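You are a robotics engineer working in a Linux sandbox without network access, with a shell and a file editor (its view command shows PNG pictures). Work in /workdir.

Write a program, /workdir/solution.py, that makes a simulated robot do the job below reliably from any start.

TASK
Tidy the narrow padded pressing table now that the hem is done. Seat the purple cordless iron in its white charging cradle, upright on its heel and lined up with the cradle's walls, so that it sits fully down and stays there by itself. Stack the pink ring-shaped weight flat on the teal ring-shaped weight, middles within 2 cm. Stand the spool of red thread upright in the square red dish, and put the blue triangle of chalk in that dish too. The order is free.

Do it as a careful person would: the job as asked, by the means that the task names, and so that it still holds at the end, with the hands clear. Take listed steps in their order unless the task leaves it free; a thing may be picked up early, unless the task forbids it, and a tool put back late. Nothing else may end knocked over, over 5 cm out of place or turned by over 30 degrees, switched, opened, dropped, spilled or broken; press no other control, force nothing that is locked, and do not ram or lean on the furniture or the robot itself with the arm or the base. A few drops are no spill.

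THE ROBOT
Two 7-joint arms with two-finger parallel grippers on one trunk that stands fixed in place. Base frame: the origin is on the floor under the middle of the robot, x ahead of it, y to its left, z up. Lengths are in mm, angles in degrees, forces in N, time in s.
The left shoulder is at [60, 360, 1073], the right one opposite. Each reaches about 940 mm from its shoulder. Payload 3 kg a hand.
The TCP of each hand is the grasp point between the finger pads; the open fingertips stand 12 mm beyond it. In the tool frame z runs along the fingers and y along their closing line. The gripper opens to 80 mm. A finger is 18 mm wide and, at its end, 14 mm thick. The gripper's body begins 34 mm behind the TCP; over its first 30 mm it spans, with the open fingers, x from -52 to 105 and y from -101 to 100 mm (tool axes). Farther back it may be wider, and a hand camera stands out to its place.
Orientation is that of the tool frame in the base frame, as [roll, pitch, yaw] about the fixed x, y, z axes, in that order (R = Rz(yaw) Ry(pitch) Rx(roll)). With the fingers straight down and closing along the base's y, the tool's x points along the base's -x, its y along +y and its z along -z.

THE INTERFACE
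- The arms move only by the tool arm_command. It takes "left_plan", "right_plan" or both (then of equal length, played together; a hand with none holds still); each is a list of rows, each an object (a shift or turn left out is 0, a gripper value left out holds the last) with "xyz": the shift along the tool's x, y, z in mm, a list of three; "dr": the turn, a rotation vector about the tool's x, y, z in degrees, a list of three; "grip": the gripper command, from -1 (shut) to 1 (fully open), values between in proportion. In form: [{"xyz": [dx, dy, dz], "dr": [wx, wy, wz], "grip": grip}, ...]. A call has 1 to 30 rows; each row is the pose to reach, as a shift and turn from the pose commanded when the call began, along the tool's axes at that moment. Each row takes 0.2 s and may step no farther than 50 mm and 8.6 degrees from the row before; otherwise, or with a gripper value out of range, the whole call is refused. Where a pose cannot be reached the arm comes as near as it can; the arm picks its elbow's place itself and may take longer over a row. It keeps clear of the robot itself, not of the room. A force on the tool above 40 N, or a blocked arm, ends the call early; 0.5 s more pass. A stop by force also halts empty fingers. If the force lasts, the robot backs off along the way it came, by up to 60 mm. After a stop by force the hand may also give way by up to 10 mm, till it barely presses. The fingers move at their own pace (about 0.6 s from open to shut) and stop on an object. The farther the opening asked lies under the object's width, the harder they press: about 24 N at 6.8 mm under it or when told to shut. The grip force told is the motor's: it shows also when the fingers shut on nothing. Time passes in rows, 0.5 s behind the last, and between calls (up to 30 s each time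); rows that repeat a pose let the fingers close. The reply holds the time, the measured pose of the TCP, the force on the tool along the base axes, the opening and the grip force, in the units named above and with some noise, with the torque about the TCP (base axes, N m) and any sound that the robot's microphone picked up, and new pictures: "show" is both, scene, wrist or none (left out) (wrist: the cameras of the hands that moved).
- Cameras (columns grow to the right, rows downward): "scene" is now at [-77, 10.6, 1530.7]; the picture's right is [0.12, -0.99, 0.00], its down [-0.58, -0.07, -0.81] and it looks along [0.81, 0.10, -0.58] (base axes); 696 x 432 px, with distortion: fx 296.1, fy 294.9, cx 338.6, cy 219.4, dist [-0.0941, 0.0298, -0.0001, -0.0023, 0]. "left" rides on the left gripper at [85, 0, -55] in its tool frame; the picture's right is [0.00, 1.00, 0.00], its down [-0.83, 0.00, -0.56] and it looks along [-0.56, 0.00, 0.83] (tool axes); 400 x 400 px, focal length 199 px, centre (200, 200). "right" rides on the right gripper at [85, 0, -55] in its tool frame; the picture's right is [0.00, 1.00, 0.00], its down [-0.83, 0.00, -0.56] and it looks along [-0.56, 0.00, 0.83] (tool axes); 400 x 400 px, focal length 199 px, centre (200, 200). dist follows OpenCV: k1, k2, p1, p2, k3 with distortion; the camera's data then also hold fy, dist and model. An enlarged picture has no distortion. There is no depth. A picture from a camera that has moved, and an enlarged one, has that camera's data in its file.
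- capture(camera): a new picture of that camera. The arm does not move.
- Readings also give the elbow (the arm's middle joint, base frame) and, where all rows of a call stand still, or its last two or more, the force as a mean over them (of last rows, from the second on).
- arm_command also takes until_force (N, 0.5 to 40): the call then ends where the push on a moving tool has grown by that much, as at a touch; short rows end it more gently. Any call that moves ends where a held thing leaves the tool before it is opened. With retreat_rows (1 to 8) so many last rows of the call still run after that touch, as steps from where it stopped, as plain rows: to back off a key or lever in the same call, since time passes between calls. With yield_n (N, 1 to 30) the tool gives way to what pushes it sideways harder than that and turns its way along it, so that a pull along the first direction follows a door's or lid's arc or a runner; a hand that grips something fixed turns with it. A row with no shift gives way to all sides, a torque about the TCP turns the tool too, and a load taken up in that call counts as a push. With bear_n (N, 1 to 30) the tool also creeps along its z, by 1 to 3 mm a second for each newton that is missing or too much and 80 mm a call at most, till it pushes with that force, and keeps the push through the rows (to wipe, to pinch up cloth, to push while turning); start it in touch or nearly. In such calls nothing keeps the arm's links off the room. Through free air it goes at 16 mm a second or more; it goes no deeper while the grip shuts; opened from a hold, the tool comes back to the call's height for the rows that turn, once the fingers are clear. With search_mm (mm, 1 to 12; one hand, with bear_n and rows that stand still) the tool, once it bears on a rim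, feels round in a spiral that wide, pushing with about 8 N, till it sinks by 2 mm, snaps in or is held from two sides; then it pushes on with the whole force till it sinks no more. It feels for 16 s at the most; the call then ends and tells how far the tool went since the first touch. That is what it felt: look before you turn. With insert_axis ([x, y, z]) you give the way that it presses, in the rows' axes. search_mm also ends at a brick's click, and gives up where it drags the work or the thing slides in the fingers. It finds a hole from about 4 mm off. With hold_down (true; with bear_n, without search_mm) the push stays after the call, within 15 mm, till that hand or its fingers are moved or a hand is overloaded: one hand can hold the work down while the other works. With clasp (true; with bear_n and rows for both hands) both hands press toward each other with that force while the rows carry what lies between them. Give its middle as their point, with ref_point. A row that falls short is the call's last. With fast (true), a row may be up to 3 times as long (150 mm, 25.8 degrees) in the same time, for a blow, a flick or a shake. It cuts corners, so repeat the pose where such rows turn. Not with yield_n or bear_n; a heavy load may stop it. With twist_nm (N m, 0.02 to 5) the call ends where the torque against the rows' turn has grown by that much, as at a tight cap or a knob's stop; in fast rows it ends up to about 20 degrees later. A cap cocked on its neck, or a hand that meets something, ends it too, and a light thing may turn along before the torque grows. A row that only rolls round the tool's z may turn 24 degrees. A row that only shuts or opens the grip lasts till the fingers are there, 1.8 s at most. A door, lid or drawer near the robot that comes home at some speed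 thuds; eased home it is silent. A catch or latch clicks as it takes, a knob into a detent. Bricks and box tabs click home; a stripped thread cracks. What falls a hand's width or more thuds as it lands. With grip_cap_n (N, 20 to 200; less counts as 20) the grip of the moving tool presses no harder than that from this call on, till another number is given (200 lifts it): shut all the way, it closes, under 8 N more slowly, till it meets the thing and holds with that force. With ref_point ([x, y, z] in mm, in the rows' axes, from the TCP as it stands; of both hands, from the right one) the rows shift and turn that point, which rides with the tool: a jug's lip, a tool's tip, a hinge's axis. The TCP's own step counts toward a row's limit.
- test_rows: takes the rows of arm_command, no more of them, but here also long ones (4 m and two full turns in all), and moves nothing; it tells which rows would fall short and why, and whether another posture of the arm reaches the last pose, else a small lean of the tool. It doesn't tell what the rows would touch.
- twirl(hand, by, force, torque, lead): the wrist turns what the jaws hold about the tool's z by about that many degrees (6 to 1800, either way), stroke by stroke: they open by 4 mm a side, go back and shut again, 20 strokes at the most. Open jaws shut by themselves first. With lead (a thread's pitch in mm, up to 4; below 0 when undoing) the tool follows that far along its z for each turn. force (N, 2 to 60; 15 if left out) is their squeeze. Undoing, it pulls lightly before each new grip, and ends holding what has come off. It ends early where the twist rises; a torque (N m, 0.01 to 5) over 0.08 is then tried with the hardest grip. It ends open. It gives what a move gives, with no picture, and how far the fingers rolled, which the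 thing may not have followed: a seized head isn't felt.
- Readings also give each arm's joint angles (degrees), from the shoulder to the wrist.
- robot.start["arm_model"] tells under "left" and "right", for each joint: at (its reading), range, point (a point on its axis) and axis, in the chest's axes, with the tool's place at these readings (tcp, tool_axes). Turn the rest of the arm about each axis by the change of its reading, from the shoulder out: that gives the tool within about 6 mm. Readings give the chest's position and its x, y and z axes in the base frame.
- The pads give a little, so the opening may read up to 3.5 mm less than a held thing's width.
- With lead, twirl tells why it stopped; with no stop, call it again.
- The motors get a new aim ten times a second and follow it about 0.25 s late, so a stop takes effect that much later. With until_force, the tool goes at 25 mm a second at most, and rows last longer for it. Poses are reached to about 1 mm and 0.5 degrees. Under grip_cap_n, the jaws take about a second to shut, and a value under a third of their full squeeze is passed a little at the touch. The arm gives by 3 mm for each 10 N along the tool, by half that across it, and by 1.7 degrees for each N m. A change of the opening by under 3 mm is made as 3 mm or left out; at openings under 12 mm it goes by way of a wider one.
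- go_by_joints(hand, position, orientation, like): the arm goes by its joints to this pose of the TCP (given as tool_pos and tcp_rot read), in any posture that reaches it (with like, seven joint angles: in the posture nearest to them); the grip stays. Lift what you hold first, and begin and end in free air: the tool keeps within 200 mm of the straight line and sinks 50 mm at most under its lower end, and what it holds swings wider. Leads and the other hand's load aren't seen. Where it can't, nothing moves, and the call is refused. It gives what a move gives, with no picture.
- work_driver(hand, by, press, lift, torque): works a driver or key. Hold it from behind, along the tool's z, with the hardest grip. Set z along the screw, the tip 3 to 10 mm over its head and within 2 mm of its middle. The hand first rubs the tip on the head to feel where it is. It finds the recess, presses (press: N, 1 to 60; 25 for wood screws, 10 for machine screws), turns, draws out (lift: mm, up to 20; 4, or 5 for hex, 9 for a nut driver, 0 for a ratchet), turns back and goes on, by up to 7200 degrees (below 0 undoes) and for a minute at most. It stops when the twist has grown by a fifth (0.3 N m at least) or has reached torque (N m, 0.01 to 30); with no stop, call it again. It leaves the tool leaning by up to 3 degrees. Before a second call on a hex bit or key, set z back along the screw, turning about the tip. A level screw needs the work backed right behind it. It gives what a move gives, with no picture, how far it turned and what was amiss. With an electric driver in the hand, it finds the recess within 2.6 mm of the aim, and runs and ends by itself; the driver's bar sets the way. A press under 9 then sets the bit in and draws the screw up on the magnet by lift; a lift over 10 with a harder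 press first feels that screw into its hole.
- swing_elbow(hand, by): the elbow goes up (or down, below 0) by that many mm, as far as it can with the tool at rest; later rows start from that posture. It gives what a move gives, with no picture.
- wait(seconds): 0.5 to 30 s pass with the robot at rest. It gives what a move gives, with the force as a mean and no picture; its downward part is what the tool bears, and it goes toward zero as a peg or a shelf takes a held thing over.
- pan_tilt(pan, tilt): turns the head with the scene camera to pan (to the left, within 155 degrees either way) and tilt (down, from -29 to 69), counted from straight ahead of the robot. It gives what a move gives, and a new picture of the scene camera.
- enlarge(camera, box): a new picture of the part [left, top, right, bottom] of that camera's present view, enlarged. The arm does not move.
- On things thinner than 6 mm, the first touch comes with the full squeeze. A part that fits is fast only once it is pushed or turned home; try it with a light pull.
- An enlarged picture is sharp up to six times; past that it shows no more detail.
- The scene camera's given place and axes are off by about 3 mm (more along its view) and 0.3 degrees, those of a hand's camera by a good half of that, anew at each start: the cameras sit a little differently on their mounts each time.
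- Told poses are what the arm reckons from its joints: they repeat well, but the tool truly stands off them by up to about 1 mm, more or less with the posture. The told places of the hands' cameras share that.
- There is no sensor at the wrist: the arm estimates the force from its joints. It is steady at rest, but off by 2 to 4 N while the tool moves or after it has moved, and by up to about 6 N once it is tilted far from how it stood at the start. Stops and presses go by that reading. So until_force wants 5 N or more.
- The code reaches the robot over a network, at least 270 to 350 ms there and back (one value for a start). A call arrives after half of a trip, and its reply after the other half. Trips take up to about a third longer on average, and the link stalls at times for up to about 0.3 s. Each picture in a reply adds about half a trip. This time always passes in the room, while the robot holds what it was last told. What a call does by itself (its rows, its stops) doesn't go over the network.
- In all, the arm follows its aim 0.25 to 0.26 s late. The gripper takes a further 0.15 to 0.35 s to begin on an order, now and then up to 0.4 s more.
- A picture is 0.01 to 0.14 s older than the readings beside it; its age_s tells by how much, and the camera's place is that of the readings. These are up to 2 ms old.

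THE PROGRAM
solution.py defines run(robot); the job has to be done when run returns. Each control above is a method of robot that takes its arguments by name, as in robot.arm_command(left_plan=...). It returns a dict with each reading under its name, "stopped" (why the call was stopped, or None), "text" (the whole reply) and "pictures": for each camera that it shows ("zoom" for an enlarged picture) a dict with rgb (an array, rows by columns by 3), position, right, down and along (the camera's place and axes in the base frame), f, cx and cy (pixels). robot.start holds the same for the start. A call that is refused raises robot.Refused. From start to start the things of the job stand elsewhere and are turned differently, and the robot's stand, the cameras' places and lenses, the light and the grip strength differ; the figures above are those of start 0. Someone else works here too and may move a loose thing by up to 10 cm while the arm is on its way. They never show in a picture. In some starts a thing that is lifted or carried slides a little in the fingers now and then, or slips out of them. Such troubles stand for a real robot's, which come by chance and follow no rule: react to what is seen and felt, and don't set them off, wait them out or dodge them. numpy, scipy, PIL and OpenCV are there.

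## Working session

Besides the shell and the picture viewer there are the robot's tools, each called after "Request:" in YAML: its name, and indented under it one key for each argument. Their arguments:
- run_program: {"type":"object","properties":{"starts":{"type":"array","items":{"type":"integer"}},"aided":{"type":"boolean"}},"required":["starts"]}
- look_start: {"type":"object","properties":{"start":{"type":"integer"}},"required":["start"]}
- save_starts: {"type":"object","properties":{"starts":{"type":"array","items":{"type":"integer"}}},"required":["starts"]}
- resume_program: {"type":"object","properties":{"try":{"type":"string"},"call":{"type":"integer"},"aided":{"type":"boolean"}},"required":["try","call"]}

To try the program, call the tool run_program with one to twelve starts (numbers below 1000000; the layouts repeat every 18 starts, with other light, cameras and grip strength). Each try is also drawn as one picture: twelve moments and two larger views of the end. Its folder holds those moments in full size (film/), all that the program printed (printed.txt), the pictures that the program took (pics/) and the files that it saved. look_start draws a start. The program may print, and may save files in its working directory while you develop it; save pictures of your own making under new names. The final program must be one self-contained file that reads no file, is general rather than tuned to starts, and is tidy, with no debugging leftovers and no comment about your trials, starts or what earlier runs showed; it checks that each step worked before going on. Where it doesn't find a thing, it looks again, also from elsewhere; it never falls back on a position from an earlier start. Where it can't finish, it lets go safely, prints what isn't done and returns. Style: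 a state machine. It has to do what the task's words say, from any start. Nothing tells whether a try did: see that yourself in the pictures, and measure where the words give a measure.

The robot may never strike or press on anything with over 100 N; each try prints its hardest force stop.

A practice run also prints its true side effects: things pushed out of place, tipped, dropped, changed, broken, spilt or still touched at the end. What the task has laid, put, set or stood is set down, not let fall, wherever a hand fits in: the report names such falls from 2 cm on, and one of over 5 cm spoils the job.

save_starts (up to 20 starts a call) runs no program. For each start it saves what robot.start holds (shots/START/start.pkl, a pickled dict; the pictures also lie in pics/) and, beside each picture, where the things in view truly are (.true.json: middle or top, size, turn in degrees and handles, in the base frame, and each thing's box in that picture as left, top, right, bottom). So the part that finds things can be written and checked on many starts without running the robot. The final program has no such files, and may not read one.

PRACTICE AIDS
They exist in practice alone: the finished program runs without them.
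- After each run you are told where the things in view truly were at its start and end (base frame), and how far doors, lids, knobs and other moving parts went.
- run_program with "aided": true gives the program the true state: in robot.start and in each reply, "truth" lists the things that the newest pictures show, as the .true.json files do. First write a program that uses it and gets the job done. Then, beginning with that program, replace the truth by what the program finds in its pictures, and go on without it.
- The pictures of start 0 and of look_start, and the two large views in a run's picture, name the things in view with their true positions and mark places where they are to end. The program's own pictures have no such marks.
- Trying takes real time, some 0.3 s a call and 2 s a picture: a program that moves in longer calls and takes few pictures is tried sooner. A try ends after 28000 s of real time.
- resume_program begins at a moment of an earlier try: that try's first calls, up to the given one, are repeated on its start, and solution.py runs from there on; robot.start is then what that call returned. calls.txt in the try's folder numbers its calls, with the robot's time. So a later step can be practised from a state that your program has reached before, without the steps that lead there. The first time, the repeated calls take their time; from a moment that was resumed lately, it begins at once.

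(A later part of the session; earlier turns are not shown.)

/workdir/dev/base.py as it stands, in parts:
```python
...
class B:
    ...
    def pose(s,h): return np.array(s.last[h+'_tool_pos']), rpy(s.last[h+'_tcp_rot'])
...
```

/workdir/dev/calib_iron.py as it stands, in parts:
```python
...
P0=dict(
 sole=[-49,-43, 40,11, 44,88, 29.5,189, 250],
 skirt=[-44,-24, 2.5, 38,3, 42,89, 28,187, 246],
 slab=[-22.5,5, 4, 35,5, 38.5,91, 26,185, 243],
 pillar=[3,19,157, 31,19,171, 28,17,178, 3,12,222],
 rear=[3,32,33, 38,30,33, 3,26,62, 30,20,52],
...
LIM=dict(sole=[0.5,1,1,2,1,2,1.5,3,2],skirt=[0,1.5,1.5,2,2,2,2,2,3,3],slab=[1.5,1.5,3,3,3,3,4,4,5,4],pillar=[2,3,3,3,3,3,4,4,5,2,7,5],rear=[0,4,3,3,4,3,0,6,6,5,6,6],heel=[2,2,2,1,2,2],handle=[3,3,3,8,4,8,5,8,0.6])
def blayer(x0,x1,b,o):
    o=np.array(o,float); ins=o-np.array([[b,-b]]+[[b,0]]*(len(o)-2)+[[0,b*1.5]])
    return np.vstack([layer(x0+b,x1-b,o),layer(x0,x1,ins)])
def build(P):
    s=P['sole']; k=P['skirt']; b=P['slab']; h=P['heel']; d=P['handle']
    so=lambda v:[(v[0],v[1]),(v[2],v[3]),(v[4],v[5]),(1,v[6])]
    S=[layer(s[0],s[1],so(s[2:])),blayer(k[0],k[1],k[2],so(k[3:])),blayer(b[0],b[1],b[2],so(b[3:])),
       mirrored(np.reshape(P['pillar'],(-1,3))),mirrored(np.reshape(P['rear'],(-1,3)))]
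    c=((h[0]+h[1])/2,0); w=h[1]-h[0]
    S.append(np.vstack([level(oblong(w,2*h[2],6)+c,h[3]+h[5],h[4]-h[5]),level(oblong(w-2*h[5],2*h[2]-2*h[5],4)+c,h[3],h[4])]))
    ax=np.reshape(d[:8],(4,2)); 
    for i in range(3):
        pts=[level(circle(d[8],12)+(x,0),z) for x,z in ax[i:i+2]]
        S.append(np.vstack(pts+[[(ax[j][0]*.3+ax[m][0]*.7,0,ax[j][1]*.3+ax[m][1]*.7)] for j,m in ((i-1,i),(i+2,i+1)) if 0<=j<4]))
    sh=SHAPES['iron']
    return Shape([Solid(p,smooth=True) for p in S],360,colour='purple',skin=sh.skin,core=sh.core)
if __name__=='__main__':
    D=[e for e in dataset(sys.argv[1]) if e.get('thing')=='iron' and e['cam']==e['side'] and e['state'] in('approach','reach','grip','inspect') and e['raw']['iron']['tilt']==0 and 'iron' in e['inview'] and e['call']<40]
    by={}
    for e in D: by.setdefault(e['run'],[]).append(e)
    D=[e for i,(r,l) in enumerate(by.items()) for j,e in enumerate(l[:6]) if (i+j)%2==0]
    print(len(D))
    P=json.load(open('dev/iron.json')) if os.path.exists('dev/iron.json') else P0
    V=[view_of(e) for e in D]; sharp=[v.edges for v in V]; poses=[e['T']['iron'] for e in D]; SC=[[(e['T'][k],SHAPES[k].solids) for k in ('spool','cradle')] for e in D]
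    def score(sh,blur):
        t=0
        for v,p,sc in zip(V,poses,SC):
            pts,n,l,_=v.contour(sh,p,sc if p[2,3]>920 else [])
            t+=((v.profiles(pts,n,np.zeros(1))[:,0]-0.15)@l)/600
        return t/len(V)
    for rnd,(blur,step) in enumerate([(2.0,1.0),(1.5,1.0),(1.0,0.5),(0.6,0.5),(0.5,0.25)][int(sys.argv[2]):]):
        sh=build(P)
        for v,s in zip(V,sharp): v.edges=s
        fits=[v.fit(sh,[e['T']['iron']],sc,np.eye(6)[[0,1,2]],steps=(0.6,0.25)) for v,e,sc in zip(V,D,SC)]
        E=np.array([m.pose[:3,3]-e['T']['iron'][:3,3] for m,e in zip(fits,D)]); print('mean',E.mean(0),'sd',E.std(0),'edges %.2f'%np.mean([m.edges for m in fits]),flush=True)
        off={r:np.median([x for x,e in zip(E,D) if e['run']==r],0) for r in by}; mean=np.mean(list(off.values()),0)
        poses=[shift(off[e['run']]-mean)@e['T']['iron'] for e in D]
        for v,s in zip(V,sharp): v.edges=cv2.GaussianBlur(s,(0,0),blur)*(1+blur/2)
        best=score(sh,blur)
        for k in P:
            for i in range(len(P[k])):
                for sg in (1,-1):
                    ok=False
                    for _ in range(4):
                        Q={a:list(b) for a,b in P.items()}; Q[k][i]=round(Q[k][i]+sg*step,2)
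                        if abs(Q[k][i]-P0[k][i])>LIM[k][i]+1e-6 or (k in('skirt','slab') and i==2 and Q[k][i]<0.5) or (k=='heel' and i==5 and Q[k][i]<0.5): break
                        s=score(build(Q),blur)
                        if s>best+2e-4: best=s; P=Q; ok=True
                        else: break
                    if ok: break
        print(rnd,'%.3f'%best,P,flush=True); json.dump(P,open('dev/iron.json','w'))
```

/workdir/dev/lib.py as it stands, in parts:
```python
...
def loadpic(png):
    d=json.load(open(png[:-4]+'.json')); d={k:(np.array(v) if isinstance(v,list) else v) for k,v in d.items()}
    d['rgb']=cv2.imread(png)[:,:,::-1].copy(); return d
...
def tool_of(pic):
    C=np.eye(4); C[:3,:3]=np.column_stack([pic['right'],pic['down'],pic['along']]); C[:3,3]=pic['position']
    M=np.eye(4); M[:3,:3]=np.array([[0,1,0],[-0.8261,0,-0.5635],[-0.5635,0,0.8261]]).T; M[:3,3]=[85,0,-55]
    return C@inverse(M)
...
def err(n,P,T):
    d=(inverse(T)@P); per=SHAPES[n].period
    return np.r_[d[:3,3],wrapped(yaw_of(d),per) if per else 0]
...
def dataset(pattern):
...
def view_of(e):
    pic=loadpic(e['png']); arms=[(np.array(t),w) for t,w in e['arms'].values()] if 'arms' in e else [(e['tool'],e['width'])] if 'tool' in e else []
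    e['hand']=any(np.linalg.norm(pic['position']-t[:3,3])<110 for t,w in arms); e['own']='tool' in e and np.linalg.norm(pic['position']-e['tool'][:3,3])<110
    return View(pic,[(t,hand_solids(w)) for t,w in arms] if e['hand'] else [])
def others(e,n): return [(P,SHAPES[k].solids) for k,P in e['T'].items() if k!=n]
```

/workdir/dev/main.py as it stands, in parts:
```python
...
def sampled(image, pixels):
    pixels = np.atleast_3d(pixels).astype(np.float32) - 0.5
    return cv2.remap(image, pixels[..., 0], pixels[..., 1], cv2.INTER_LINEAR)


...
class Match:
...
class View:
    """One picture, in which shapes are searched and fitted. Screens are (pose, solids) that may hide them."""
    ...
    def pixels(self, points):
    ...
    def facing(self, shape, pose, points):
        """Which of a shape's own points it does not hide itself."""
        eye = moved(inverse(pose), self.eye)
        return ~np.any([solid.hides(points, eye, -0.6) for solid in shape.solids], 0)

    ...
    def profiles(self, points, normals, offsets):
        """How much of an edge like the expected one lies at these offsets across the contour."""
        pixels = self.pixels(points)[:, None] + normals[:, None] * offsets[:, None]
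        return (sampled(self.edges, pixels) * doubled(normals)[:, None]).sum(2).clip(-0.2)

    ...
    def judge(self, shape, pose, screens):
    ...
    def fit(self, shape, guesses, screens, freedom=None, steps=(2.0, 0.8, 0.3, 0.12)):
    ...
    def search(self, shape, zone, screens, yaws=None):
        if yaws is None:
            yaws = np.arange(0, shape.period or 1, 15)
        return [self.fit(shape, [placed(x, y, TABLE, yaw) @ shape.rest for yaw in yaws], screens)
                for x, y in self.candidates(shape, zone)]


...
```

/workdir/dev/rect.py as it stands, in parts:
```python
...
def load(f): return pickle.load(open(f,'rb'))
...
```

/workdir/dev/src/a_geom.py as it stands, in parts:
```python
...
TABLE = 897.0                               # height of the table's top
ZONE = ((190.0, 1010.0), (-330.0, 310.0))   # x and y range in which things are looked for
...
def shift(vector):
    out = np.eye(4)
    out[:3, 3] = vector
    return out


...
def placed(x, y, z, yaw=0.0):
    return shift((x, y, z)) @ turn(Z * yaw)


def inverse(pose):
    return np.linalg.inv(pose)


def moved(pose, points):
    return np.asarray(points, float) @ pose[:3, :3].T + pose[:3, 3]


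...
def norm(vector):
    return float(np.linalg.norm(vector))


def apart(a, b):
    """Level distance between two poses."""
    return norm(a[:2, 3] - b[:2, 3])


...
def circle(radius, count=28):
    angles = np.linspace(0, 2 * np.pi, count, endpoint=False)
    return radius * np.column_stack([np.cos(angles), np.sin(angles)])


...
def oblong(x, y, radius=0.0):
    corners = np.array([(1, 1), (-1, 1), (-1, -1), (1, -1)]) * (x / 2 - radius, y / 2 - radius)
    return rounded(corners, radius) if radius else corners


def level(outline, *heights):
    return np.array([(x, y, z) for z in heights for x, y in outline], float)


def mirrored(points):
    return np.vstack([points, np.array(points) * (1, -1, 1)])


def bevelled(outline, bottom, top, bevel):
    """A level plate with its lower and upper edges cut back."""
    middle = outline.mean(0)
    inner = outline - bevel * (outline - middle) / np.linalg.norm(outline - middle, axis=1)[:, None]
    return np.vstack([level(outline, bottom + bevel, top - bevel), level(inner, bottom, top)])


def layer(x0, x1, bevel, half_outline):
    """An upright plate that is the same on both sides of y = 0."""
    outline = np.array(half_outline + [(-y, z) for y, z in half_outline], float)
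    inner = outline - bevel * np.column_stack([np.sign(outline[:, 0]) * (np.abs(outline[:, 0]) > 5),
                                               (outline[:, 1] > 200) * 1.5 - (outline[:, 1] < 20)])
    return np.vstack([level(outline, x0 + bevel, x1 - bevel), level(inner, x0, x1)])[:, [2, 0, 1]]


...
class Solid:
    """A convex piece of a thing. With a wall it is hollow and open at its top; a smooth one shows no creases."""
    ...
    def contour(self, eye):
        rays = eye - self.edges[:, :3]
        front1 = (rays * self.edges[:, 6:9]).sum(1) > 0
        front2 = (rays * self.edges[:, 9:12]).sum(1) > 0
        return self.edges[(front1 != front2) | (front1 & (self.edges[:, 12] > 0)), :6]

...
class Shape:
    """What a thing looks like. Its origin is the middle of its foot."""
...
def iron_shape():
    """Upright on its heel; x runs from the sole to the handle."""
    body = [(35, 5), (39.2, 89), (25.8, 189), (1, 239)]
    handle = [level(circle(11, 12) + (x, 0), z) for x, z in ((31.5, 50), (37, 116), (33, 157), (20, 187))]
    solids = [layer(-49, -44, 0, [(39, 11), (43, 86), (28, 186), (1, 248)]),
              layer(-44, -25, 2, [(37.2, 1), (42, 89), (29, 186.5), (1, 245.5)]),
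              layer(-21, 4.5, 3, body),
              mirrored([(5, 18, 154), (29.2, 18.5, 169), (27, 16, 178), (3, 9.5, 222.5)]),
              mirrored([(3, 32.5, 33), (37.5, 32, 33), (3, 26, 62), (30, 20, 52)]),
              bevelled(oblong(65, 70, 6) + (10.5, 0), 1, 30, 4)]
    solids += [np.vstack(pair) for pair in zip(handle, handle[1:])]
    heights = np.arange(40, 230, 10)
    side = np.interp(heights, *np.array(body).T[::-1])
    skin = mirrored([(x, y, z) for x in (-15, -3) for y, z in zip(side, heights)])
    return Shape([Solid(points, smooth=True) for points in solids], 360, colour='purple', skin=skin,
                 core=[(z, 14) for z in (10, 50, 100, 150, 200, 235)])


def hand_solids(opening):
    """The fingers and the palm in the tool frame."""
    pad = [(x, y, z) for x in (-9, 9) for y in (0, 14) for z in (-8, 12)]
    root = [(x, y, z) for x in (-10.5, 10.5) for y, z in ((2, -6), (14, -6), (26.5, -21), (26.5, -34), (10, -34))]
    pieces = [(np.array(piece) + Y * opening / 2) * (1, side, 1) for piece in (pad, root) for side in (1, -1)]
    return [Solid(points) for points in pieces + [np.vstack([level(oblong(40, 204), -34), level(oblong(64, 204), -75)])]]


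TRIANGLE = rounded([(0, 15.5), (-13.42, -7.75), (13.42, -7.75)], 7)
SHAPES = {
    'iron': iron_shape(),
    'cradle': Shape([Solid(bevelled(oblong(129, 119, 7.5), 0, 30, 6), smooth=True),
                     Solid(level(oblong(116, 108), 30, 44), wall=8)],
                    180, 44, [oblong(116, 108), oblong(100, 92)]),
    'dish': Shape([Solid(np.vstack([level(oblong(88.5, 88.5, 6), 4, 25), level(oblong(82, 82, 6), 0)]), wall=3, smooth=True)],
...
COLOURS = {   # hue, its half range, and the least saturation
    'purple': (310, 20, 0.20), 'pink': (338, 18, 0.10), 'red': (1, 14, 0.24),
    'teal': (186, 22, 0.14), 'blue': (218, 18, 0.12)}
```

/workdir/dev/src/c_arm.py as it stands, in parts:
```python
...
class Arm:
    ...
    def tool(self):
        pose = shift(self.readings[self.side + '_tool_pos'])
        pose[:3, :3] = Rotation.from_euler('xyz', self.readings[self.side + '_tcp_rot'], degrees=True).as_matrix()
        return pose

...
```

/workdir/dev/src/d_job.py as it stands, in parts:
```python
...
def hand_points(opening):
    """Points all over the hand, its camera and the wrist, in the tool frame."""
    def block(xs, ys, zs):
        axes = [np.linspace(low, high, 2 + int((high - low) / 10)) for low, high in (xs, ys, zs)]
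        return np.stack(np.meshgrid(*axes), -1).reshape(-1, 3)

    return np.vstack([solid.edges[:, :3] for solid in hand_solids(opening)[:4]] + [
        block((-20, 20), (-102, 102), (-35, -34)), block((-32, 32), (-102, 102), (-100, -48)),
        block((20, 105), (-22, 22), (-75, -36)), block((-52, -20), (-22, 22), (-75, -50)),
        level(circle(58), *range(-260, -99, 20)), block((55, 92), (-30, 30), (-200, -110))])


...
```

View /tmp/m.png

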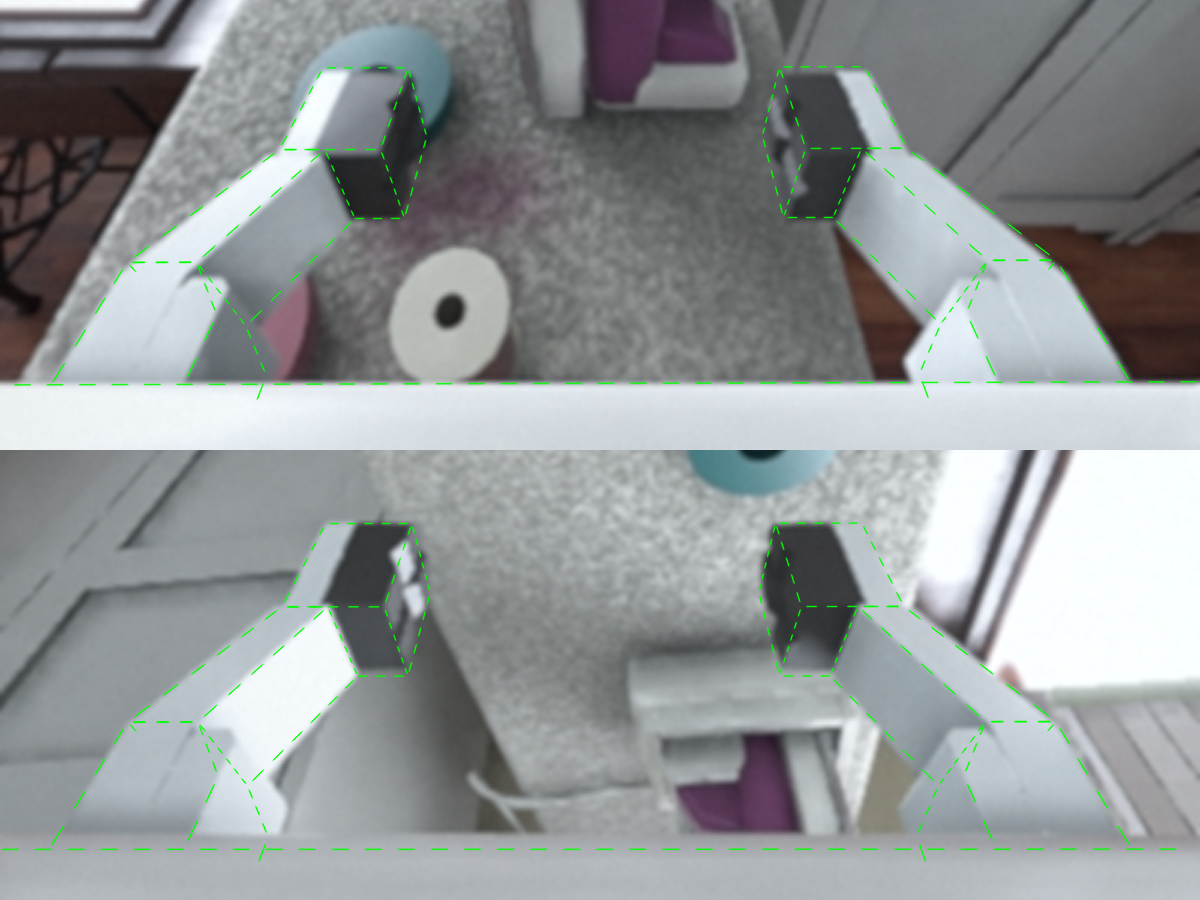

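```bash
cd /workdir; python3 - <<'E'
p='dev/src/a_geom.py'; s=open(p).read()
a=s.index("def hand_solids"); b=s.index("TRIANGLE = ")
s=s[:a]+'''def finger_solids(opening):
    """Both fingers in the tool frame, each as a pad, a slanting bar and a root in two parts."""
    sections = [[(0, -4.5), (0, 10.5), (13.5, 10.5), (14, -4.5)], [(7.5, -4.5), (14, -4.5), (26, -20), (17.5, -20)],
                [(17.5, -20), (26, -20), (26, -34), (17.5, -34)], [(11, -23.5), (18, -22), (18, -34), (11, -34)]]
    return [Solid([(x, (y + opening / 2) * side, z) for x in (-9, 9) for y, z in section])
            for section in sections for side in (1, -1)]


def hand_solids(opening):
    return finger_solids(opening) + [Solid(np.vstack([level(oblong(40, 204), -34), level(oblong(64, 204), -75)]))]


'''+s[b:]
open(p,'w').write(s)
p='dev/src/d_job.py'; s=open(p).read()
s=s.replace("hand_solids(opening)[:4]]","finger_solids(opening)]")
open(p,'w').write(s)
E
cat >> dev/lib.py <<'E'
def finger_offset(v,tool,w):
    keep=v.screens; v.screens=[(tool,hand_solids(w)[-1:])]
    m=v.fit(Shape(finger_solids(w)),[tool],[],np.hstack([tool[:3,:3].T,np.zeros((3,3))]),(1.4,0.6,0.25,0.1)); v.screens=keep
    return (inverse(tool)@m.pose)[:3,3],m.edges
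_CAL={}
def calib(run,side):
    if (run,side) not in _CAL:
        p=loadpic(f'/workdir/runs/{run}/pics/000_{side}.png'); _CAL[run,side]=finger_offset(View(p),tool_of(p),80)
    return _CAL[run,side]
def cview(e):
    v=view_of(e)
    if e['hand']:
        arms=e.get('arms') or {e['side']:[e['tool'],e['width']]}
        side=min(arms,key=lambda k:norm(np.array(arms[k][0])[:3,3]-v.eye)); T=np.array(arms[side][0]); e['camtool']=T; e['camside']=side
        v.eye=v.eye-T[:3,:3]@calib(e['run'],side)[0]
    return v
E
cat > /tmp/t6.py <<'E'
exec(open('/workdir/dev/lib.py').read())
np.set_printoptions(suppress=True,linewidth=220,precision=2)
D=[e for e in dataset('01[123]_*') if e['state']=='approach' and e['cam']==e['side']]
R={};dd=[];sc=[];oo=[]
for e in D:
    n=e['thing']
    if n=='iron' and e['raw'][n]['tilt']: continue
    v=view_of(e); o,s=finger_offset(v,e['tool'],e['width']); c,s0=calib(e['run'],e['side']); dd.append(o-c); sc+=[s,s0]; oo.append(c)
    out=[]
    for v in (v,cview(e)):
        m=v.fit(SHAPES[n],[e['T'][n]],others(e,n)); out+=list(e['tool'][:3,:3].T@(m.pose-e['T'][n])[:3,3])+[err(n,m.pose,e['T'][n])[3]]
    R.setdefault(n,[]).append(out+[m.edges,m.colour])
print('vs start',np.mean(dd,0),np.std(dd,0),np.abs(dd).max(0),'score',np.percentile(sc,[0,10,50]),'off',np.mean(oo,0),np.std(oo,0))
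for n,r in R.items(): r=np.array(r); print(n,len(r),'\n mean',r.mean(0),'\n sd',r.std(0),'\n max',np.abs(r).max(0),'min',r.min(0)[-2:])
E
python3 /tmp/t6.py
```

```text
vs start [-0.09  0.5   0.21] [0.45 0.66 0.62] [1.35 1.4  2.  ] score [0.33 0.38 0.41] off [ 0.04 -0.06 -0.97] [1.21 0.84 1.89]
iron 22 
 mean [ 0.08 -0.03  0.95  0.39  0.11 -0.06  0.96  0.36  0.61  1.  ] 
 sd [0.22 1.44 1.97 0.48 0.1  0.69 0.78 0.42 0.02 0.  ] 
 max [0.48 2.76 6.73 1.52 0.34 1.66 2.98 1.24 0.64 1.  ] min [0.58 0.99]
chalk 24 
 mean [-1.54  0.91 -0.    0.3  -0.58  0.93 -0.    0.38  0.72  1.  ] 
 sd [1.16 1.06 0.   0.97 1.01 0.86 0.   1.04 0.07 0.  ] 
 max [4.34 3.21 0.01 2.28 3.11 2.05 0.01 2.62 0.8  1.  ] min [0.57 1.  ]
spool 25 
 mean [-0.13  0.51 -0.    0.    0.19  0.7  -0.    0.    0.66  0.36] 
 sd [1.03 1.01 0.   0.   0.78 0.74 0.   0.   0.05 0.06] 
 max [3.58 2.7  0.01 0.   1.66 2.24 0.01 0.   0.72 0.48] min [0.55 0.24]
pink ring 22 
 mean [ 0.03 -0.45  0.    0.   -0.04 -0.43 -0.    0.    0.77  0.93] 
 sd [0.94 0.89 0.   0.   0.65 0.53 0.   0.   0.03 0.05] 
 max [2.3  1.75 0.01 0.   1.17 1.51 0.01 0.   0.82 1.  ] min [0.71 0.81]
```

```bash
cd /workdir; cat > /tmp/t7.py <<'E'
exec(open('/workdir/dev/lib.py').read())
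np.set_printoptions(suppress=True,linewidth=220,precision=2)
D=[e for e in dataset('013_*') if e['state'] in('approach','inspect') and e['cam']==e['side']]
for e in D[:26]:
    v=view_of(e); o,s=finger_offset(v,e['tool'],e['width']); c,s0=calib(e['run'],e['side'])
    print(e['run'],e['side'],e['thing'],e['width'],o,c,'%.2f %.2f'%(s,s0),(inverse(e['tool'])@tool_of(v.picture))[:3,3])
e=[e for e in D if e['thing']=='spool'][0]; v=cview(e); sh=SHAPES['spool']; P=v.fit(sh,[e['T']['spool']],[]).pose
sk=moved(P,sh.skin[v.facing(sh,P,sh.skin)]); print(sampled(v.hsv,v.pixels(sk)[None])[0].T)
E
python3 /tmp/t7.py
```

```text
013_start16 right iron 61.1 [-1.05  1.25  1.6 ] [-0.95  0.35  1.5 ] 0.44 0.40 [0.13 0.75 0.1 ]
013_start16 right iron 61.1 [-0.95  1.3   1.55] [-0.95  0.35  1.5 ] 0.43 0.40 [ 0.24  0.84 -0.07]
013_start16 right chalk 53.9 [-0.85  1.4   1.55] [-0.95  0.35  1.5 ] 0.39 0.40 [ 0.31  1.05 -0.07]
013_start16 right chalk 43.4 [-1.2   1.4   1.55] [-0.95  0.35  1.5 ] 0.40 0.40 [ 0.07  1.1  -0.31]
013_start16 right spool 60.5 [-0.8   1.4   1.55] [-0.95  0.35  1.5 ] 0.39 0.40 [ 0.43  0.95 -0.15]
013_start16 right spool 60.5 [-1.3   1.4   1.45] [-0.95  0.35  1.5 ] 0.40 0.40 [ 0.19  1.07 -0.38]
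013_start16 right spool 60.1 [-1.05  1.15  1.55] [-0.95  0.35  1.5 ] 0.38 0.40 [ 0.13  0.86 -0.3 ]
013_start16 right spool 59.5 [-1.05  1.05  1.55] [-0.95  0.35  1.5 ] 0.39 0.40 [ 0.22  0.82 -0.16]
013_start16 right spool 60.1 [-1.1   1.4   2.15] [-0.95  0.35  1.5 ] 0.36 0.40 [0.5  1.19 0.01]
013_start16 left pink ring 80.0 [ 1.65 -1.85 -0.35] [ 2.05 -1.05 -1.1 ] 0.38 0.41 [-0.49 -0.74  1.04]
013_start16 left pink ring 80.0 [ 1.75 -1.05 -0.45] [ 2.05 -1.05 -1.1 ] 0.38 0.41 [-0.51  0.02  0.91]
013_start16 left pink ring 79.7 [ 1.65 -1.4  -0.25] [ 2.05 -1.05 -1.1 ] 0.39 0.41 [-0.56 -0.29  1.04]
013_start19 right iron 61.1 [ 1.    0.95 -4.4 ] [ 1.15  0.25 -4.3 ] 0.48 0.41 [ 0.04  0.73 -0.23]
013_start19 right iron 61.1 [ 1.5   1.25 -4.05] [ 1.15  0.25 -4.3 ] 0.43 0.41 [0.45 1.04 0.23]
013_start19 right chalk 54.1 [ 0.95  1.3  -4.3 ] [ 1.15  0.25 -4.3 ] 0.42 0.41 [ 0.13  1.14 -0.26]
013_start19 right chalk 53.8 [ 1.15  1.4  -3.8 ] [ 1.15  0.25 -4.3 ] 0.41 0.41 [0.32 1.21 0.25]
013_start19 right chalk 53.8 [ 1.85  0.9  -4.4 ] [ 1.15  0.25 -4.3 ] 0.44 0.41 [ 0.61  0.75 -0.2 ]
013_start19 right chalk 43.7 [ 1.55  1.25 -4.55] [ 1.15  0.25 -4.3 ] 0.45 0.41 [ 0.49  1.14 -0.17]
013_start19 right spool 59.5 [ 1.25  1.05 -4.4 ] [ 1.15  0.25 -4.3 ] 0.41 0.41 [ 0.03  0.92 -0.14]
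013_start19 right spool 60.3 [ 1.6   1.05 -5.1 ] [ 1.15  0.25 -4.3 ] 0.43 0.41 [ 0.19  0.8  -0.46]
013_start19 right pink ring 80.1 [ 1.05  1.3  -4.55] [ 1.15  0.25 -4.3 ] 0.42 0.41 [ 0.05  1.1  -0.21]
013_start19 right pink ring 79.8 [ 1.05  0.8  -4.45] [ 1.15  0.25 -4.3 ] 0.45 0.41 [-0.14  0.5  -0.15]
013_start20 right iron 61.0 [ 1.3  1.5 -2.2] [ 0.9   0.45 -2.05] 0.46 0.42 [0.31 1.12 0.02]
013_start20 right iron 61.0 [ 0.85  1.25 -2.1 ] [ 0.9   0.45 -2.05] 0.45 0.42 [-0.08  0.91  0.07]
013_start20 left chalk 54.0 [-1.9  -0.25  1.55] [-0.8   0.45  0.45] 0.38 0.43 [-0.87 -0.61  0.97]
013_start20 left chalk 43.0 [-1.1  -0.25  1.55] [-0.8   0.45  0.45] 0.40 0.43 [-0.3  -0.69  1.12]
[[355.56   4.51   4.72   2.76 294.23 358.6  358.64 359.39 149.53   9.81  11.2    4.56   3.23   1.78 357.51 357.93 355.21 354.85  11.99   2.95 101.78 357.6  355.42 354.71   9.85]
 [  0.08   0.14   0.11   0.2    0.24   0.26   0.25   0.16   0.09   0.07   0.15   0.15   0.23   0.29   0.29   0.25   0.21   0.09   0.15   0.25   0.28   0.28   0.26   0.18   0.07]
 [  0.46   0.61   0.62   0.42   0.36   0.36   0.37   0.4    0.49   0.51   0.55   0.59   0.42   0.39   0.39   0.41   0.43   0.46   0.57   0.43   0.41   0.39   0.4    0.42   0.52]]
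```

```bash
cd /workdir; sed -i "s/'red': (1, 14, 0.24)/'red': (1, 14, 0.17)/" dev/src/a_geom.py; python3 - <<'E'
p='dev/lib.py'; s=open(p).read()
a=s.index('_CAL={}'); b=s.index('def cview')
s=s[:a]+'''_CAL={}
def calib(run,side):
    f=f'/workdir/runs/{run}/cal.json'
    if not os.path.exists(f):
        C={}
        for e in dataset(run):
            if e['cam'] in('left','right') and e['state'] in('approach','inspect') and len(C.get(e['cam'],[]))<3:
                T,w=(np.array(e['arms'][e['cam']][0]),e['arms'][e['cam']][1]) if 'arms' in e else (e['tool'],e['width'])
                C.setdefault(e['cam'],[]).append(finger_offset(View(loadpic(e['png'])),T,w)[0])
        json.dump({k:np.median(v,0).tolist() for k,v in C.items()},open(f,'w'))
    return np.array(json.load(open(f)).get(side,[0,0,0])),1
'''+s[b:]
open(p,'w').write(s)
p='dev/calib_iron.py'; s=open(p).read()
a=s.index("if __name__")
s=s[:a]+'''if __name__=='__main__':
    A=[e for e in dataset('01[13]_*') if e.get('thing')=='iron' and e['raw']['iron']['tilt']==0 and 'iron' in e['inview'] and e['call']<44]
    D=[e for e in A if e['state'] in('approach','inspect') and e['cam']=='right' and e['call']<44 and (e['state']=='approach' or '013' in e['run'])]
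    D+=[e for e in A if '013' in e['run'] and e['cam']=='zoom' and e['call'] in(15,32)]
    D+=[e for e in A if '011' in e['run'] and e['state']=='reach' and abs((inverse(e['T']['iron'])@e['tool'])[1,3]+63)<5][::2]
    print(len(D))
    P=json.load(open('dev/iron.json'))
    V=[cview(e) for e in D]; sharp=[v.edges for v in V]; poses=[e['T']['iron'] for e in D]; SC=[[(e['T'][k],SHAPES[k].solids) for k in ('spool','cradle')] for e in D]
    W=[e['camside']=='left' for e in D]
    def score(sh,blur):
        t=0
        for v,p,sc in zip(V,poses,SC):
            pts,n,l,_=v.contour(sh,p,sc if p[2,3]>920 else [])
            t+=((v.profiles(pts,n,np.zeros(1))[:,0]-0.15)@l)/600
        return t/len(V)
    for rnd,(blur,step) in enumerate([(1.0,0.5),(0.6,0.5),(0.5,0.25)]):
        sh=build(P)
        for v,s in zip(V,sharp): v.edges=s
        fits=[v.fit(sh,[e['T']['iron']],sc,np.eye(6)[[0,2] if w else [0,1,2]],steps=(0.6,0.25,0.1)) for v,e,sc,w in zip(V,D,SC,W)]
        E=np.array([m.pose[:3,3]-e['T']['iron'][:3,3] for m,e in zip(fits,D)]); w=np.array(W); print('mean',E[~w].mean(0),'sd',E[~w].std(0),'watch',E[w].mean(0),E[w].std(0),'edges %.2f'%np.mean([m.edges for m in fits]),flush=True)
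        poses=[shift(x-E[w==k].mean(0))@e['T']['iron'] for e,x,k in zip(D,E,w)]
        for v,s in zip(V,sharp): v.edges=cv2.GaussianBlur(s,(0,0),blur)*(1+blur/2)
        best=score(sh,blur)
        for k in P:
            for i in range(len(P[k])):
                for sg in (1,-1):
                    ok=False
                    for _ in range(3):
                        Q={a:list(b) for a,b in P.items()}; Q[k][i]=round(Q[k][i]+sg*step,2)
                        if abs(Q[k][i]-P0[k][i])>LIM[k][i]+1+1e-6 or (k in('skirt','slab') and i==2 and Q[k][i]<0.5) or (k=='heel' and i==5 and Q[k][i]<0.5): break
                        s=score(build(Q),blur)
                        if s>best+2e-4: best=s; P=Q; ok=True
                        else: break
                    if ok: break
        print(rnd,'%.3f'%best,P,flush=True); json.dump(P,open('dev/iron2.json','w'))
'''
a=s.index('def blayer'); b=s.index('def build')
s=s[:a]+"def blayer(x0,x1,b,o): return layer(x0,x1,b,o)\n"+s[b:]
s=s.replace("layer(s[0],s[1],so(s[2:]))","layer(s[0],s[1],0,so(s[2:]))")
a=s.index("    c=((h[0]"); b=s.index("    sh=SHAPES['iron']")
s=s[:a]+'''    S.append(bevelled(oblong(h[1]-h[0],2*h[2],6)+((h[0]+h[1])/2,0),h[3],h[4],h[5]))
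    hd=[level(circle(d[8],12)+(x,0),z) for x,z in np.reshape(d[:8],(4,2))]; S+=[np.vstack(p) for p in zip(hd,hd[1:])]
'''+s[b:]
open(p,'w').write(s)
E
time python3 dev/calib_iron.py
```

```text
42
mean [ 0.3  0.9 -0. ] sd [0.7 0.8 1. ] watch [0.2 0.  1.1] [0.6 0.  0.9] edges 0.62
0 1.438 {'sole': [-49.0, -45.0, 38.0, 12.5, 43.0, 87.0, 28.5, 186.5, 247.0], 'skirt': [-43.0, -26.25, 3.0, 38.25, 0.5, 42.5, 89, 29.0, 187.0, 246.0], 'slab': [-20.5, 3.0, 3.5, 35, 5.5, 39.25, 89.0, 26.75, 189.25, 239.25], 'pillar': [4.5, 17.5, 154.25, 28.25, 19.0, 169.0, 25.5, 16.5, 178, 1.75, 9.5, 222.5], 'rear': [2.5, 32.0, 33, 37.5, 31.5, 33, 3, 26, 62, 30, 20, 52], 'heel': [-20.5, 41.75, 35, 2.0, 30.0, 4], 'handle': [30.0, 50.5, 35.5, 115.5, 31.0, 157.0, 20.0, 187.0, 10.5]}
mean [-0.  -0.1  0.1] sd [1.  0.8 1. ] watch [0.4 0.  0.3] [0.5 0.  0.8] edges 0.66
1 1.415 {'sole': [-49.0, -45.0, 38.5, 13.0, 43.0, 87.0, 29.0, 186.0, 247.0], 'skirt': [-43.0, -26.25, 3.5, 38.25, 0.5, 42.5, 89, 28.5, 188.0, 246.0], 'slab': [-20.0, 3.0, 3.5, 35, 5.5, 39.25, 89.0, 26.75, 189.25, 239.25], 'pillar': [4.5, 17.5, 154.25, 28.75, 19.0, 169.0, 26.0, 16.5, 178, 1.75, 9.5, 222.5], 'rear': [2.5, 32.0, 33, 36.5, 31.5, 33, 3, 26, 60.5, 30, 20, 52], 'heel': [-19.5, 41.75, 35, 2.0, 30.0, 4], 'handle': [30.5, 49.5, 36.0, 116.0, 31.0, 157.5, 21.5, 186.0, 10.5]}
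mean [ 0.2  0.  -0. ] sd [1.  0.8 0.9] watch [ 0.5  0.  -0.1] [0.6 0.  0.9] edges 0.66
2 1.414 {'sole': [-49.0, -45.0, 39.0, 13.0, 43.0, 87.25, 29.5, 186.0, 247.0], 'skirt': [-43.0, -26.25, 3.5, 38.25, 0.5, 42.5, 89, 28.5, 188.0, 246.25], 'slab': [-20.0, 3.0, 3.5, 35, 5.5, 38.75, 89.0, 26.75, 189.25, 239.25], 'pillar': [4.25, 17.5, 154.25, 28.75, 19.0, 169.0, 26.0, 16.5, 178, 1.75, 9.5, 222.5], 'rear': [2.5, 32.0, 33, 36.25, 31.5, 33, 3, 26, 60.5, 30, 20, 52], 'heel': [-19.5, 41.75, 35, 2.0, 30.0, 4], 'handle': [30.25, 49.5, 36.0, 116.0, 31.0, 156.75, 21.75, 186.0, 10.5]}
real	1m52.955s
user	1m56.011s
sys	0m0.660s
```

```bash
cd /workdir; python3 - <<'E'
p='dev/src/a_geom.py'; s=open(p).read()
a=s.index("    body = [(35, 5)"); b=s.index("    solids += [np.vstack(pair)")
s=s[:a]+'''    body = [(35, 5.5), (39, 89), (26.8, 189), (1, 239)]
    handle = [level(circle(10.5, 12) + (x, 0), z) for x, z in ((30.3, 50), (36, 116), (31, 157), (21.5, 186))]
    solids = [layer(-49, -45, 0, [(39, 13), (43, 87), (29.3, 186), (1, 247)]),
              layer(-43, -26.3, 3.5, [(38.2, 0.5), (42.5, 89), (28.5, 188), (1, 246)]),
              layer(-20, 3, 3.5, body),
              mirrored([(4.3, 17.5, 154), (28.8, 19, 169), (26, 16.5, 178), (1.8, 9.5, 222.5)]),
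              mirrored([(2.5, 32, 33), (36.3, 31.5, 33), (3, 26, 60.5), (30, 20, 52)]),
              bevelled(oblong(61.3, 70, 6) + (11.1, 0), 2, 30, 4)]
'''+s[b:]
open(p,'w').write(s)
E
cat > dev/evalfind.py <<'E'
exec(open('/workdir/dev/lib.py').read())
from multiprocessing import Pool
D=[e for e in dataset(sys.argv[1]) if e['cam']!='scene'][::int(sys.argv[2])]
def one(e):
    v=cview(e); rng=np.random.default_rng(e['call']); out=[]
    kind='scene' if not e['hand'] else 'own' if e['own'] else 'watch'
    if kind=='own' and e['thing']=='iron' and e['state'] in('reach','grip','carry','lower'): return []
    for n,sh in SHAPES.items():
        if n not in e['T'] or (e.get('held') is not None and e['thing']==n): continue
        T=e['T'][n].copy(); T[2,3]=TABLE+min((0,4,14,30),key=lambda h:abs(T[2,3]-TABLE-h)); sc=others(e,n)
        vis=v.judge(sh,T,sc).visible
        m=v.fit(sh,[T@placed(*rng.uniform(-3,3,2),0,rng.uniform(-2,2))],sc); er=err(n,m.pose,T)
        S=v.search(sh,ZONE,sc); far=[s for s in S if apart(s.pose,T)>(12 if T[2,3]<898 else 45)]; near=[s for s in S if apart(s.pose,T)<6]
        f=max(far,key=lambda s:s.score) if far else Match(T)
        out.append(dict(png=e['png'],kind=kind,state=e['state'],n=n,z=T[2,3]-TABLE,vis=vis,e=m.edges,c=m.colour,s=m.score,d=norm(er[:2]),a=abs(er[3]),found=bool(near),fs=f.score,fe=f.edges,fc=f.colour,fv=f.visible,fd=apart(f.pose,T),fpose=f.pose,pose=m.pose,thing=e.get('thing')))
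    return out
if __name__=='__main__':
    with Pool(2) as p: R=sum(p.map(one,D,4),[])
    pickle.dump(R,open('/tmp/eval.pkl','wb'))
E
cat > dev/report.py <<'E'
import pickle,numpy as np
R=pickle.load(open('/tmp/eval.pkl','rb')); np.set_printoptions(suppress=True,precision=2,linewidth=200)
for n in dict.fromkeys(r['n'] for r in R):
    for k in ('scene','own','watch'):
        A=[r for r in R if r['n']==n and r['kind']==k]; V=[r for r in A if r['vis']>0.6]; P=[r for r in A if 0.2<r['vis']<=0.6]
        q=lambda L,f,p:np.percentile([r[f] for r in L],p) if L else ''
        print('%-9s %-5s full %3d s'%(n,k,len(V)),q(V,'s',[0,5,50]),'d',q(V,'d',[50,95,100]),'missed',sum(not r['found'] for r in V if r['z']<1),'| part %3d s'%len(P),q(P,'s',[0,5,50]),'d',q(P,'d',[95]),'| false',q(A,'fs',[50,95,100]))
E
export OMP_NUM_THREADS=1 OPENBLAS_NUM_THREADS=1; time python3 dev/evalfind.py '013_*' 1; python3 dev/report.py
```

```text
Still running in the background as job /tmp/bash_jobs.1000/3a3911911b14 (pid 3688).<string>:92: RuntimeWarning: Mean of empty slice.
numpy/_core/_methods.py:144: RuntimeWarning: invalid value encountered in scalar divide
  ret = ret.dtype.type(ret / rcount)
<string>:92: RuntimeWarning: Mean of empty slice.
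numpy/_core/_methods.py:144: RuntimeWarning: invalid value encountered in scalar divide
  ret = ret.dtype.type(ret / rcount)
```

```bash
cat /tmp/bash_jobs.1000/3a3911911b14/stdout; tail -4 /tmp/bash_jobs.1000/3a3911911b14/stderr
```

```text
iron      scene full  43 s [0.48 0.48 0.55] d [ 7.49 11.06 11.4 ] missed 8 | part   5 s [0.   0.   0.16] d [3.29] | false [0.46 0.56 0.57]
iron      own   full  12 s [0.63 0.65 0.68] d [1.18 2.7  3.04] missed 1 | part   9 s [0.43 0.43 0.52] d [14.13] | false [0.   0.04 0.55]
iron      watch full  24 s [0. 0. 0.] d [ 3.21  8.58 10.16] missed 18 | part   0 s  d  | false [0.   0.43 0.52]
cradle    scene full  45 s [0.43 0.47 0.56] d [ 5.28 10.39 12.2 ] missed 33 | part   3 s [0.27 0.28 0.3 ] d [4.39] | false [0.41 0.56 0.57]
cradle    own   full  30 s [0.46 0.49 0.58] d [2.41 4.93 5.54] missed 11 | part  34 s [0.42 0.45 0.56] d [8.43] | false [0.39 0.52 0.63]
cradle    watch full  60 s [0.53 0.57 0.67] d [1.43 2.63 2.69] missed 4 | part   0 s  d  | false [0.42 0.52 0.53]
dish      scene full  38 s [0.79 0.8  0.85] d [3.84 6.35 6.4 ] missed 11 | part   3 s [0.83 0.84 0.86] d [2.88] | false [0.47 0.61 0.62]
dish      own   full  49 s [0.64 0.7  0.8 ] d [1.35 3.53 3.98] missed 5 | part  54 s [0.   0.39 0.83] d [6.11] | false [0.38 0.7  0.8 ]
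dish      watch full   2 s [0.79 0.79 0.8 ] d [5.39 5.98 6.05] missed 1 | part   4 s [0.69 0.7  0.77] d [3.79] | false [0.   0.45 0.5 ]
chalk     scene full  38 s [0.35 0.54 0.7 ] d [4.66 8.29 9.3 ] missed 4 | part   2 s [0.   0.03 0.27] d [4.49] | false [0.05 0.38 0.41]
chalk     own   full  54 s [0.57 0.65 0.76] d [1.12 2.07 3.51] missed 0 | part  12 s [0.46 0.6  0.8 ] d [5.83] | false [0.   0.41 0.57]
chalk     watch full   0 s  d  missed 0 | part   1 s [0.65 0.65 0.65] d [2.35] | false [0.   0.23 0.46]
spool     scene full  44 s [0.42 0.43 0.56] d [3.12 7.96 8.33] missed 14 | part   2 s [0.53 0.54 0.61] d [3.16] | false [0.31 0.35 0.37]
spool     own   full  54 s [0.5  0.51 0.65] d [0.95 2.77 4.89] missed 0 | part  16 s [0.   0.   0.49] d [13.03] | false [0.26 0.36 0.49]
spool     watch full  11 s [0.32 0.38 0.47] d [2.22 6.66 9.02] missed 1 | part  11 s [0.51 0.52 0.53] d [3.45] | false [0.16 0.33 0.45]
pink ring scene full  44 s [0.65 0.67 0.72] d [3.94 8.9  9.48] missed 11 | part   2 s [0.7  0.7  0.73] d [2.11] | false [0.23 0.34 0.34]
pink ring own   full  87 s [0.57 0.67 0.74] d [1.33 3.69 4.3 ] missed 4 | part  45 s [0.41 0.51 0.72] d [4.74] | false [0.21 0.34 0.49]
pink ring watch full  12 s [0.59 0.63 0.75] d [0.89 2.06 2.3 ] missed 0 | part   2 s [0.77 0.78 0.78] d [0.9] | false [0.03 0.36 0.45]
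teal ring scene full  36 s [0.65 0.67 0.74] d [4.18 9.15 9.35] missed 17 | part   9 s [0.   0.22 0.64] d [8.66] | false [0.27 0.34 0.36]
teal ring own   full  67 s [0.6  0.68 0.74] d [1.62 4.45 7.85] missed 2 | part  57 s [0.   0.   0.75] d [5.26] | false [0.18 0.4  0.48]
teal ring watch full  38 s [0.63 0.69 0.72] d [1.74 3.14 3.54] missed 0 | part  10 s [0.53 0.6  0.76] d [2.42] | false [0.3  0.39 0.43]

real	11m10.796s
user	22m5.667s
sys	0m2.732s
```

```bash
cd /workdir; cat > /tmp/r2.py <<'E'
import pickle,numpy as np
R=pickle.load(open('/tmp/eval.pkl','rb')); np.set_printoptions(suppress=True,precision=2,linewidth=200)
for n in dict.fromkeys(r['n'] for r in R):
    A=[r for r in R if r['n']==n]
    B=[r for r in A if r['vis']>0.3 and r['fs']>r['s']-0.05 and r['fs']>0.4]
    print(n,'beats',len(B),[(r['kind'],round(r['fd']),'%.2f/%.2f v%.1f'%(r['fs'],r['s'],r['fv'])) for r in B[:6]])
    F=sorted([r for r in A if r['fd']>30],key=lambda r:-r['fs'])
    print('   far',[(r['kind'],round(r['fd']),'%.2f c%.1f v%.1f'%(r['fs'],r['fc'],r['fv'])) for r in F[:6]])
    F=[r for r in F if r['fv']>0.6]
    print('   far, visible',[(r['kind'],round(r['fd']),'%.2f c%.1f'%(r['fs'],r['fc'])) for r in F[:5]])
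    print('   colour of true',np.percentile([r['c'] for r in A if r['vis']>0.6 and r['kind']!='watch'],[0,5,25,50]))
E
python3 /tmp/r2.py | sed "s/'//g"
```

```text
iron beats 20 [(scene, 57, 0.51/0.49 v0.5), (scene, 57, 0.49/0.48 v0.5), (scene, 59, 0.52/0.53 v0.5), (scene, 57, 0.50/0.48 v0.5), (scene, 56, 0.50/0.48 v0.5), (scene, 46, 0.46/0.48 v0.6)]
   far [(scene, 60, 0.57 c1.0 v0.5), (scene, 60, 0.57 c1.0 v0.5), (scene, 60, 0.56 c1.0 v0.5), (own, 33, 0.55 c1.0 v1.0), (scene, 48, 0.55 c1.0 v0.5), (scene, 49, 0.53 c1.0 v0.5)]
   far, visible [(own, 33, 0.55 c1.0), (watch, 142, 0.52 c0.4), (own, 32, 0.51 c1.0), (scene, 35, 0.50 c1.0), (watch, 142, 0.48 c0.4)]
   colour of true [0.5  0.94 1.   1.  ]
cradle beats 14 [(scene, 426, 0.44/0.27 v0.7), (own, 420, 0.40/0.44 v0.9), (scene, 305, 0.42/0.43 v1.0), (own, 13, 0.62/0.63 v0.5), (own, 42, 0.47/0.50 v0.3), (scene, 326, 0.52/0.48 v1.0)]
   far [(own, 430, 0.57 c1.0 v0.2), (own, 214, 0.54 c1.0 v0.5), (own, 213, 0.54 c1.0 v0.5), (own, 31, 0.53 c1.0 v1.0), (watch, 38, 0.53 c1.0 v0.7), (own, 486, 0.53 c1.0 v0.3)]
   far, visible [(own, 31, 0.53 c1.0), (watch, 38, 0.53 c1.0), (watch, 32, 0.53 c1.0), (watch, 31, 0.52 c1.0), (scene, 326, 0.52 c1.0)]
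   colour of true [1. 1. 1. 1.]
dish beats 0 []
   far [(own, 314, 0.80 c1.0 v0.4), (own, 221, 0.77 c1.0 v0.4), (own, 221, 0.77 c0.5 v0.5), (own, 203, 0.76 c0.4 v0.5), (own, 220, 0.74 c0.7 v0.5), (own, 238, 0.74 c0.4 v0.5)]
   far, visible [(own, 274, 0.71 c0.6), (own, 292, 0.70 c0.6), (own, 197, 0.64 c0.5), (own, 173, 0.64 c0.6), (own, 303, 0.62 c0.7)]
   colour of true [0.48 0.85 0.99 1.  ]
chalk beats 0 []
   far [(own, 550, 0.57 c0.5 v0.5), (own, 442, 0.55 c0.3 v0.3), (own, 433, 0.50 c0.4 v0.5), (own, 451, 0.48 c0.3 v0.6), (own, 556, 0.48 c0.3 v0.6), (own, 565, 0.47 c0.3 v1.0)]
   far, visible [(own, 565, 0.47 c0.3), (watch, 447, 0.46 c0.4), (own, 406, 0.44 c0.3), (own, 88, 0.42 c0.6), (own, 515, 0.40 c0.5)]
   colour of true [0.75 1.   1.   1.  ]
spool beats 1 [(watch, 14, 0.45/0.45 v1.0)]
   far [(own, 85, 0.49 c1.0 v0.3), (own, 140, 0.43 c1.0 v0.3), (own, 140, 0.43 c1.0 v0.3), (own, 73, 0.41 c1.0 v0.3), (own, 46, 0.38 c1.0 v0.2), (own, 210, 0.38 c1.0 v0.3)]
   far, visible [(scene, 198, 0.37 c0.9), (scene, 423, 0.36 c0.9), (scene, 171, 0.35 c0.9), (watch, 159, 0.34 c1.0), (scene, 265, 0.34 c1.0)]
   colour of true [0.38 0.48 0.62 0.73]
pink ring beats 0 []
   far [(own, 176, 0.49 c0.6 v0.2), (own, 159, 0.45 c0.6 v0.3), (own, 99, 0.34 c0.4 v0.2), (own, 228, 0.33 c0.4 v0.2), (own, 134, 0.30 c0.6 v0.4), (own, 192, 0.30 c0.5 v0.7)]
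   far, visible [(own, 192, 0.30 c0.5), (own, 204, 0.28 c0.3), (own, 30, 0.27 c0.3), (own, 76, 0.26 c0.5), (own, 64, 0.25 c0.3)]
   colour of true [0.49 0.52 0.77 0.89]
teal ring beats 0 []
   far [(own, 43, 0.35 c0.4 v0.7), (own, 36, 0.35 c0.3 v0.5), (own, 45, 0.34 c0.4 v0.9), (own, 37, 0.34 c0.4 v0.8), (own, 47, 0.33 c0.3 v0.4), (own, 40, 0.32 c0.3 v1.0)]
   far, visible [(own, 43, 0.35 c0.4), (own, 45, 0.34 c0.4), (own, 37, 0.34 c0.4), (own, 40, 0.32 c0.3), (own, 39, 0.30 c0.3)]
   colour of true [0.48 0.73 0.86 0.9 ]
```

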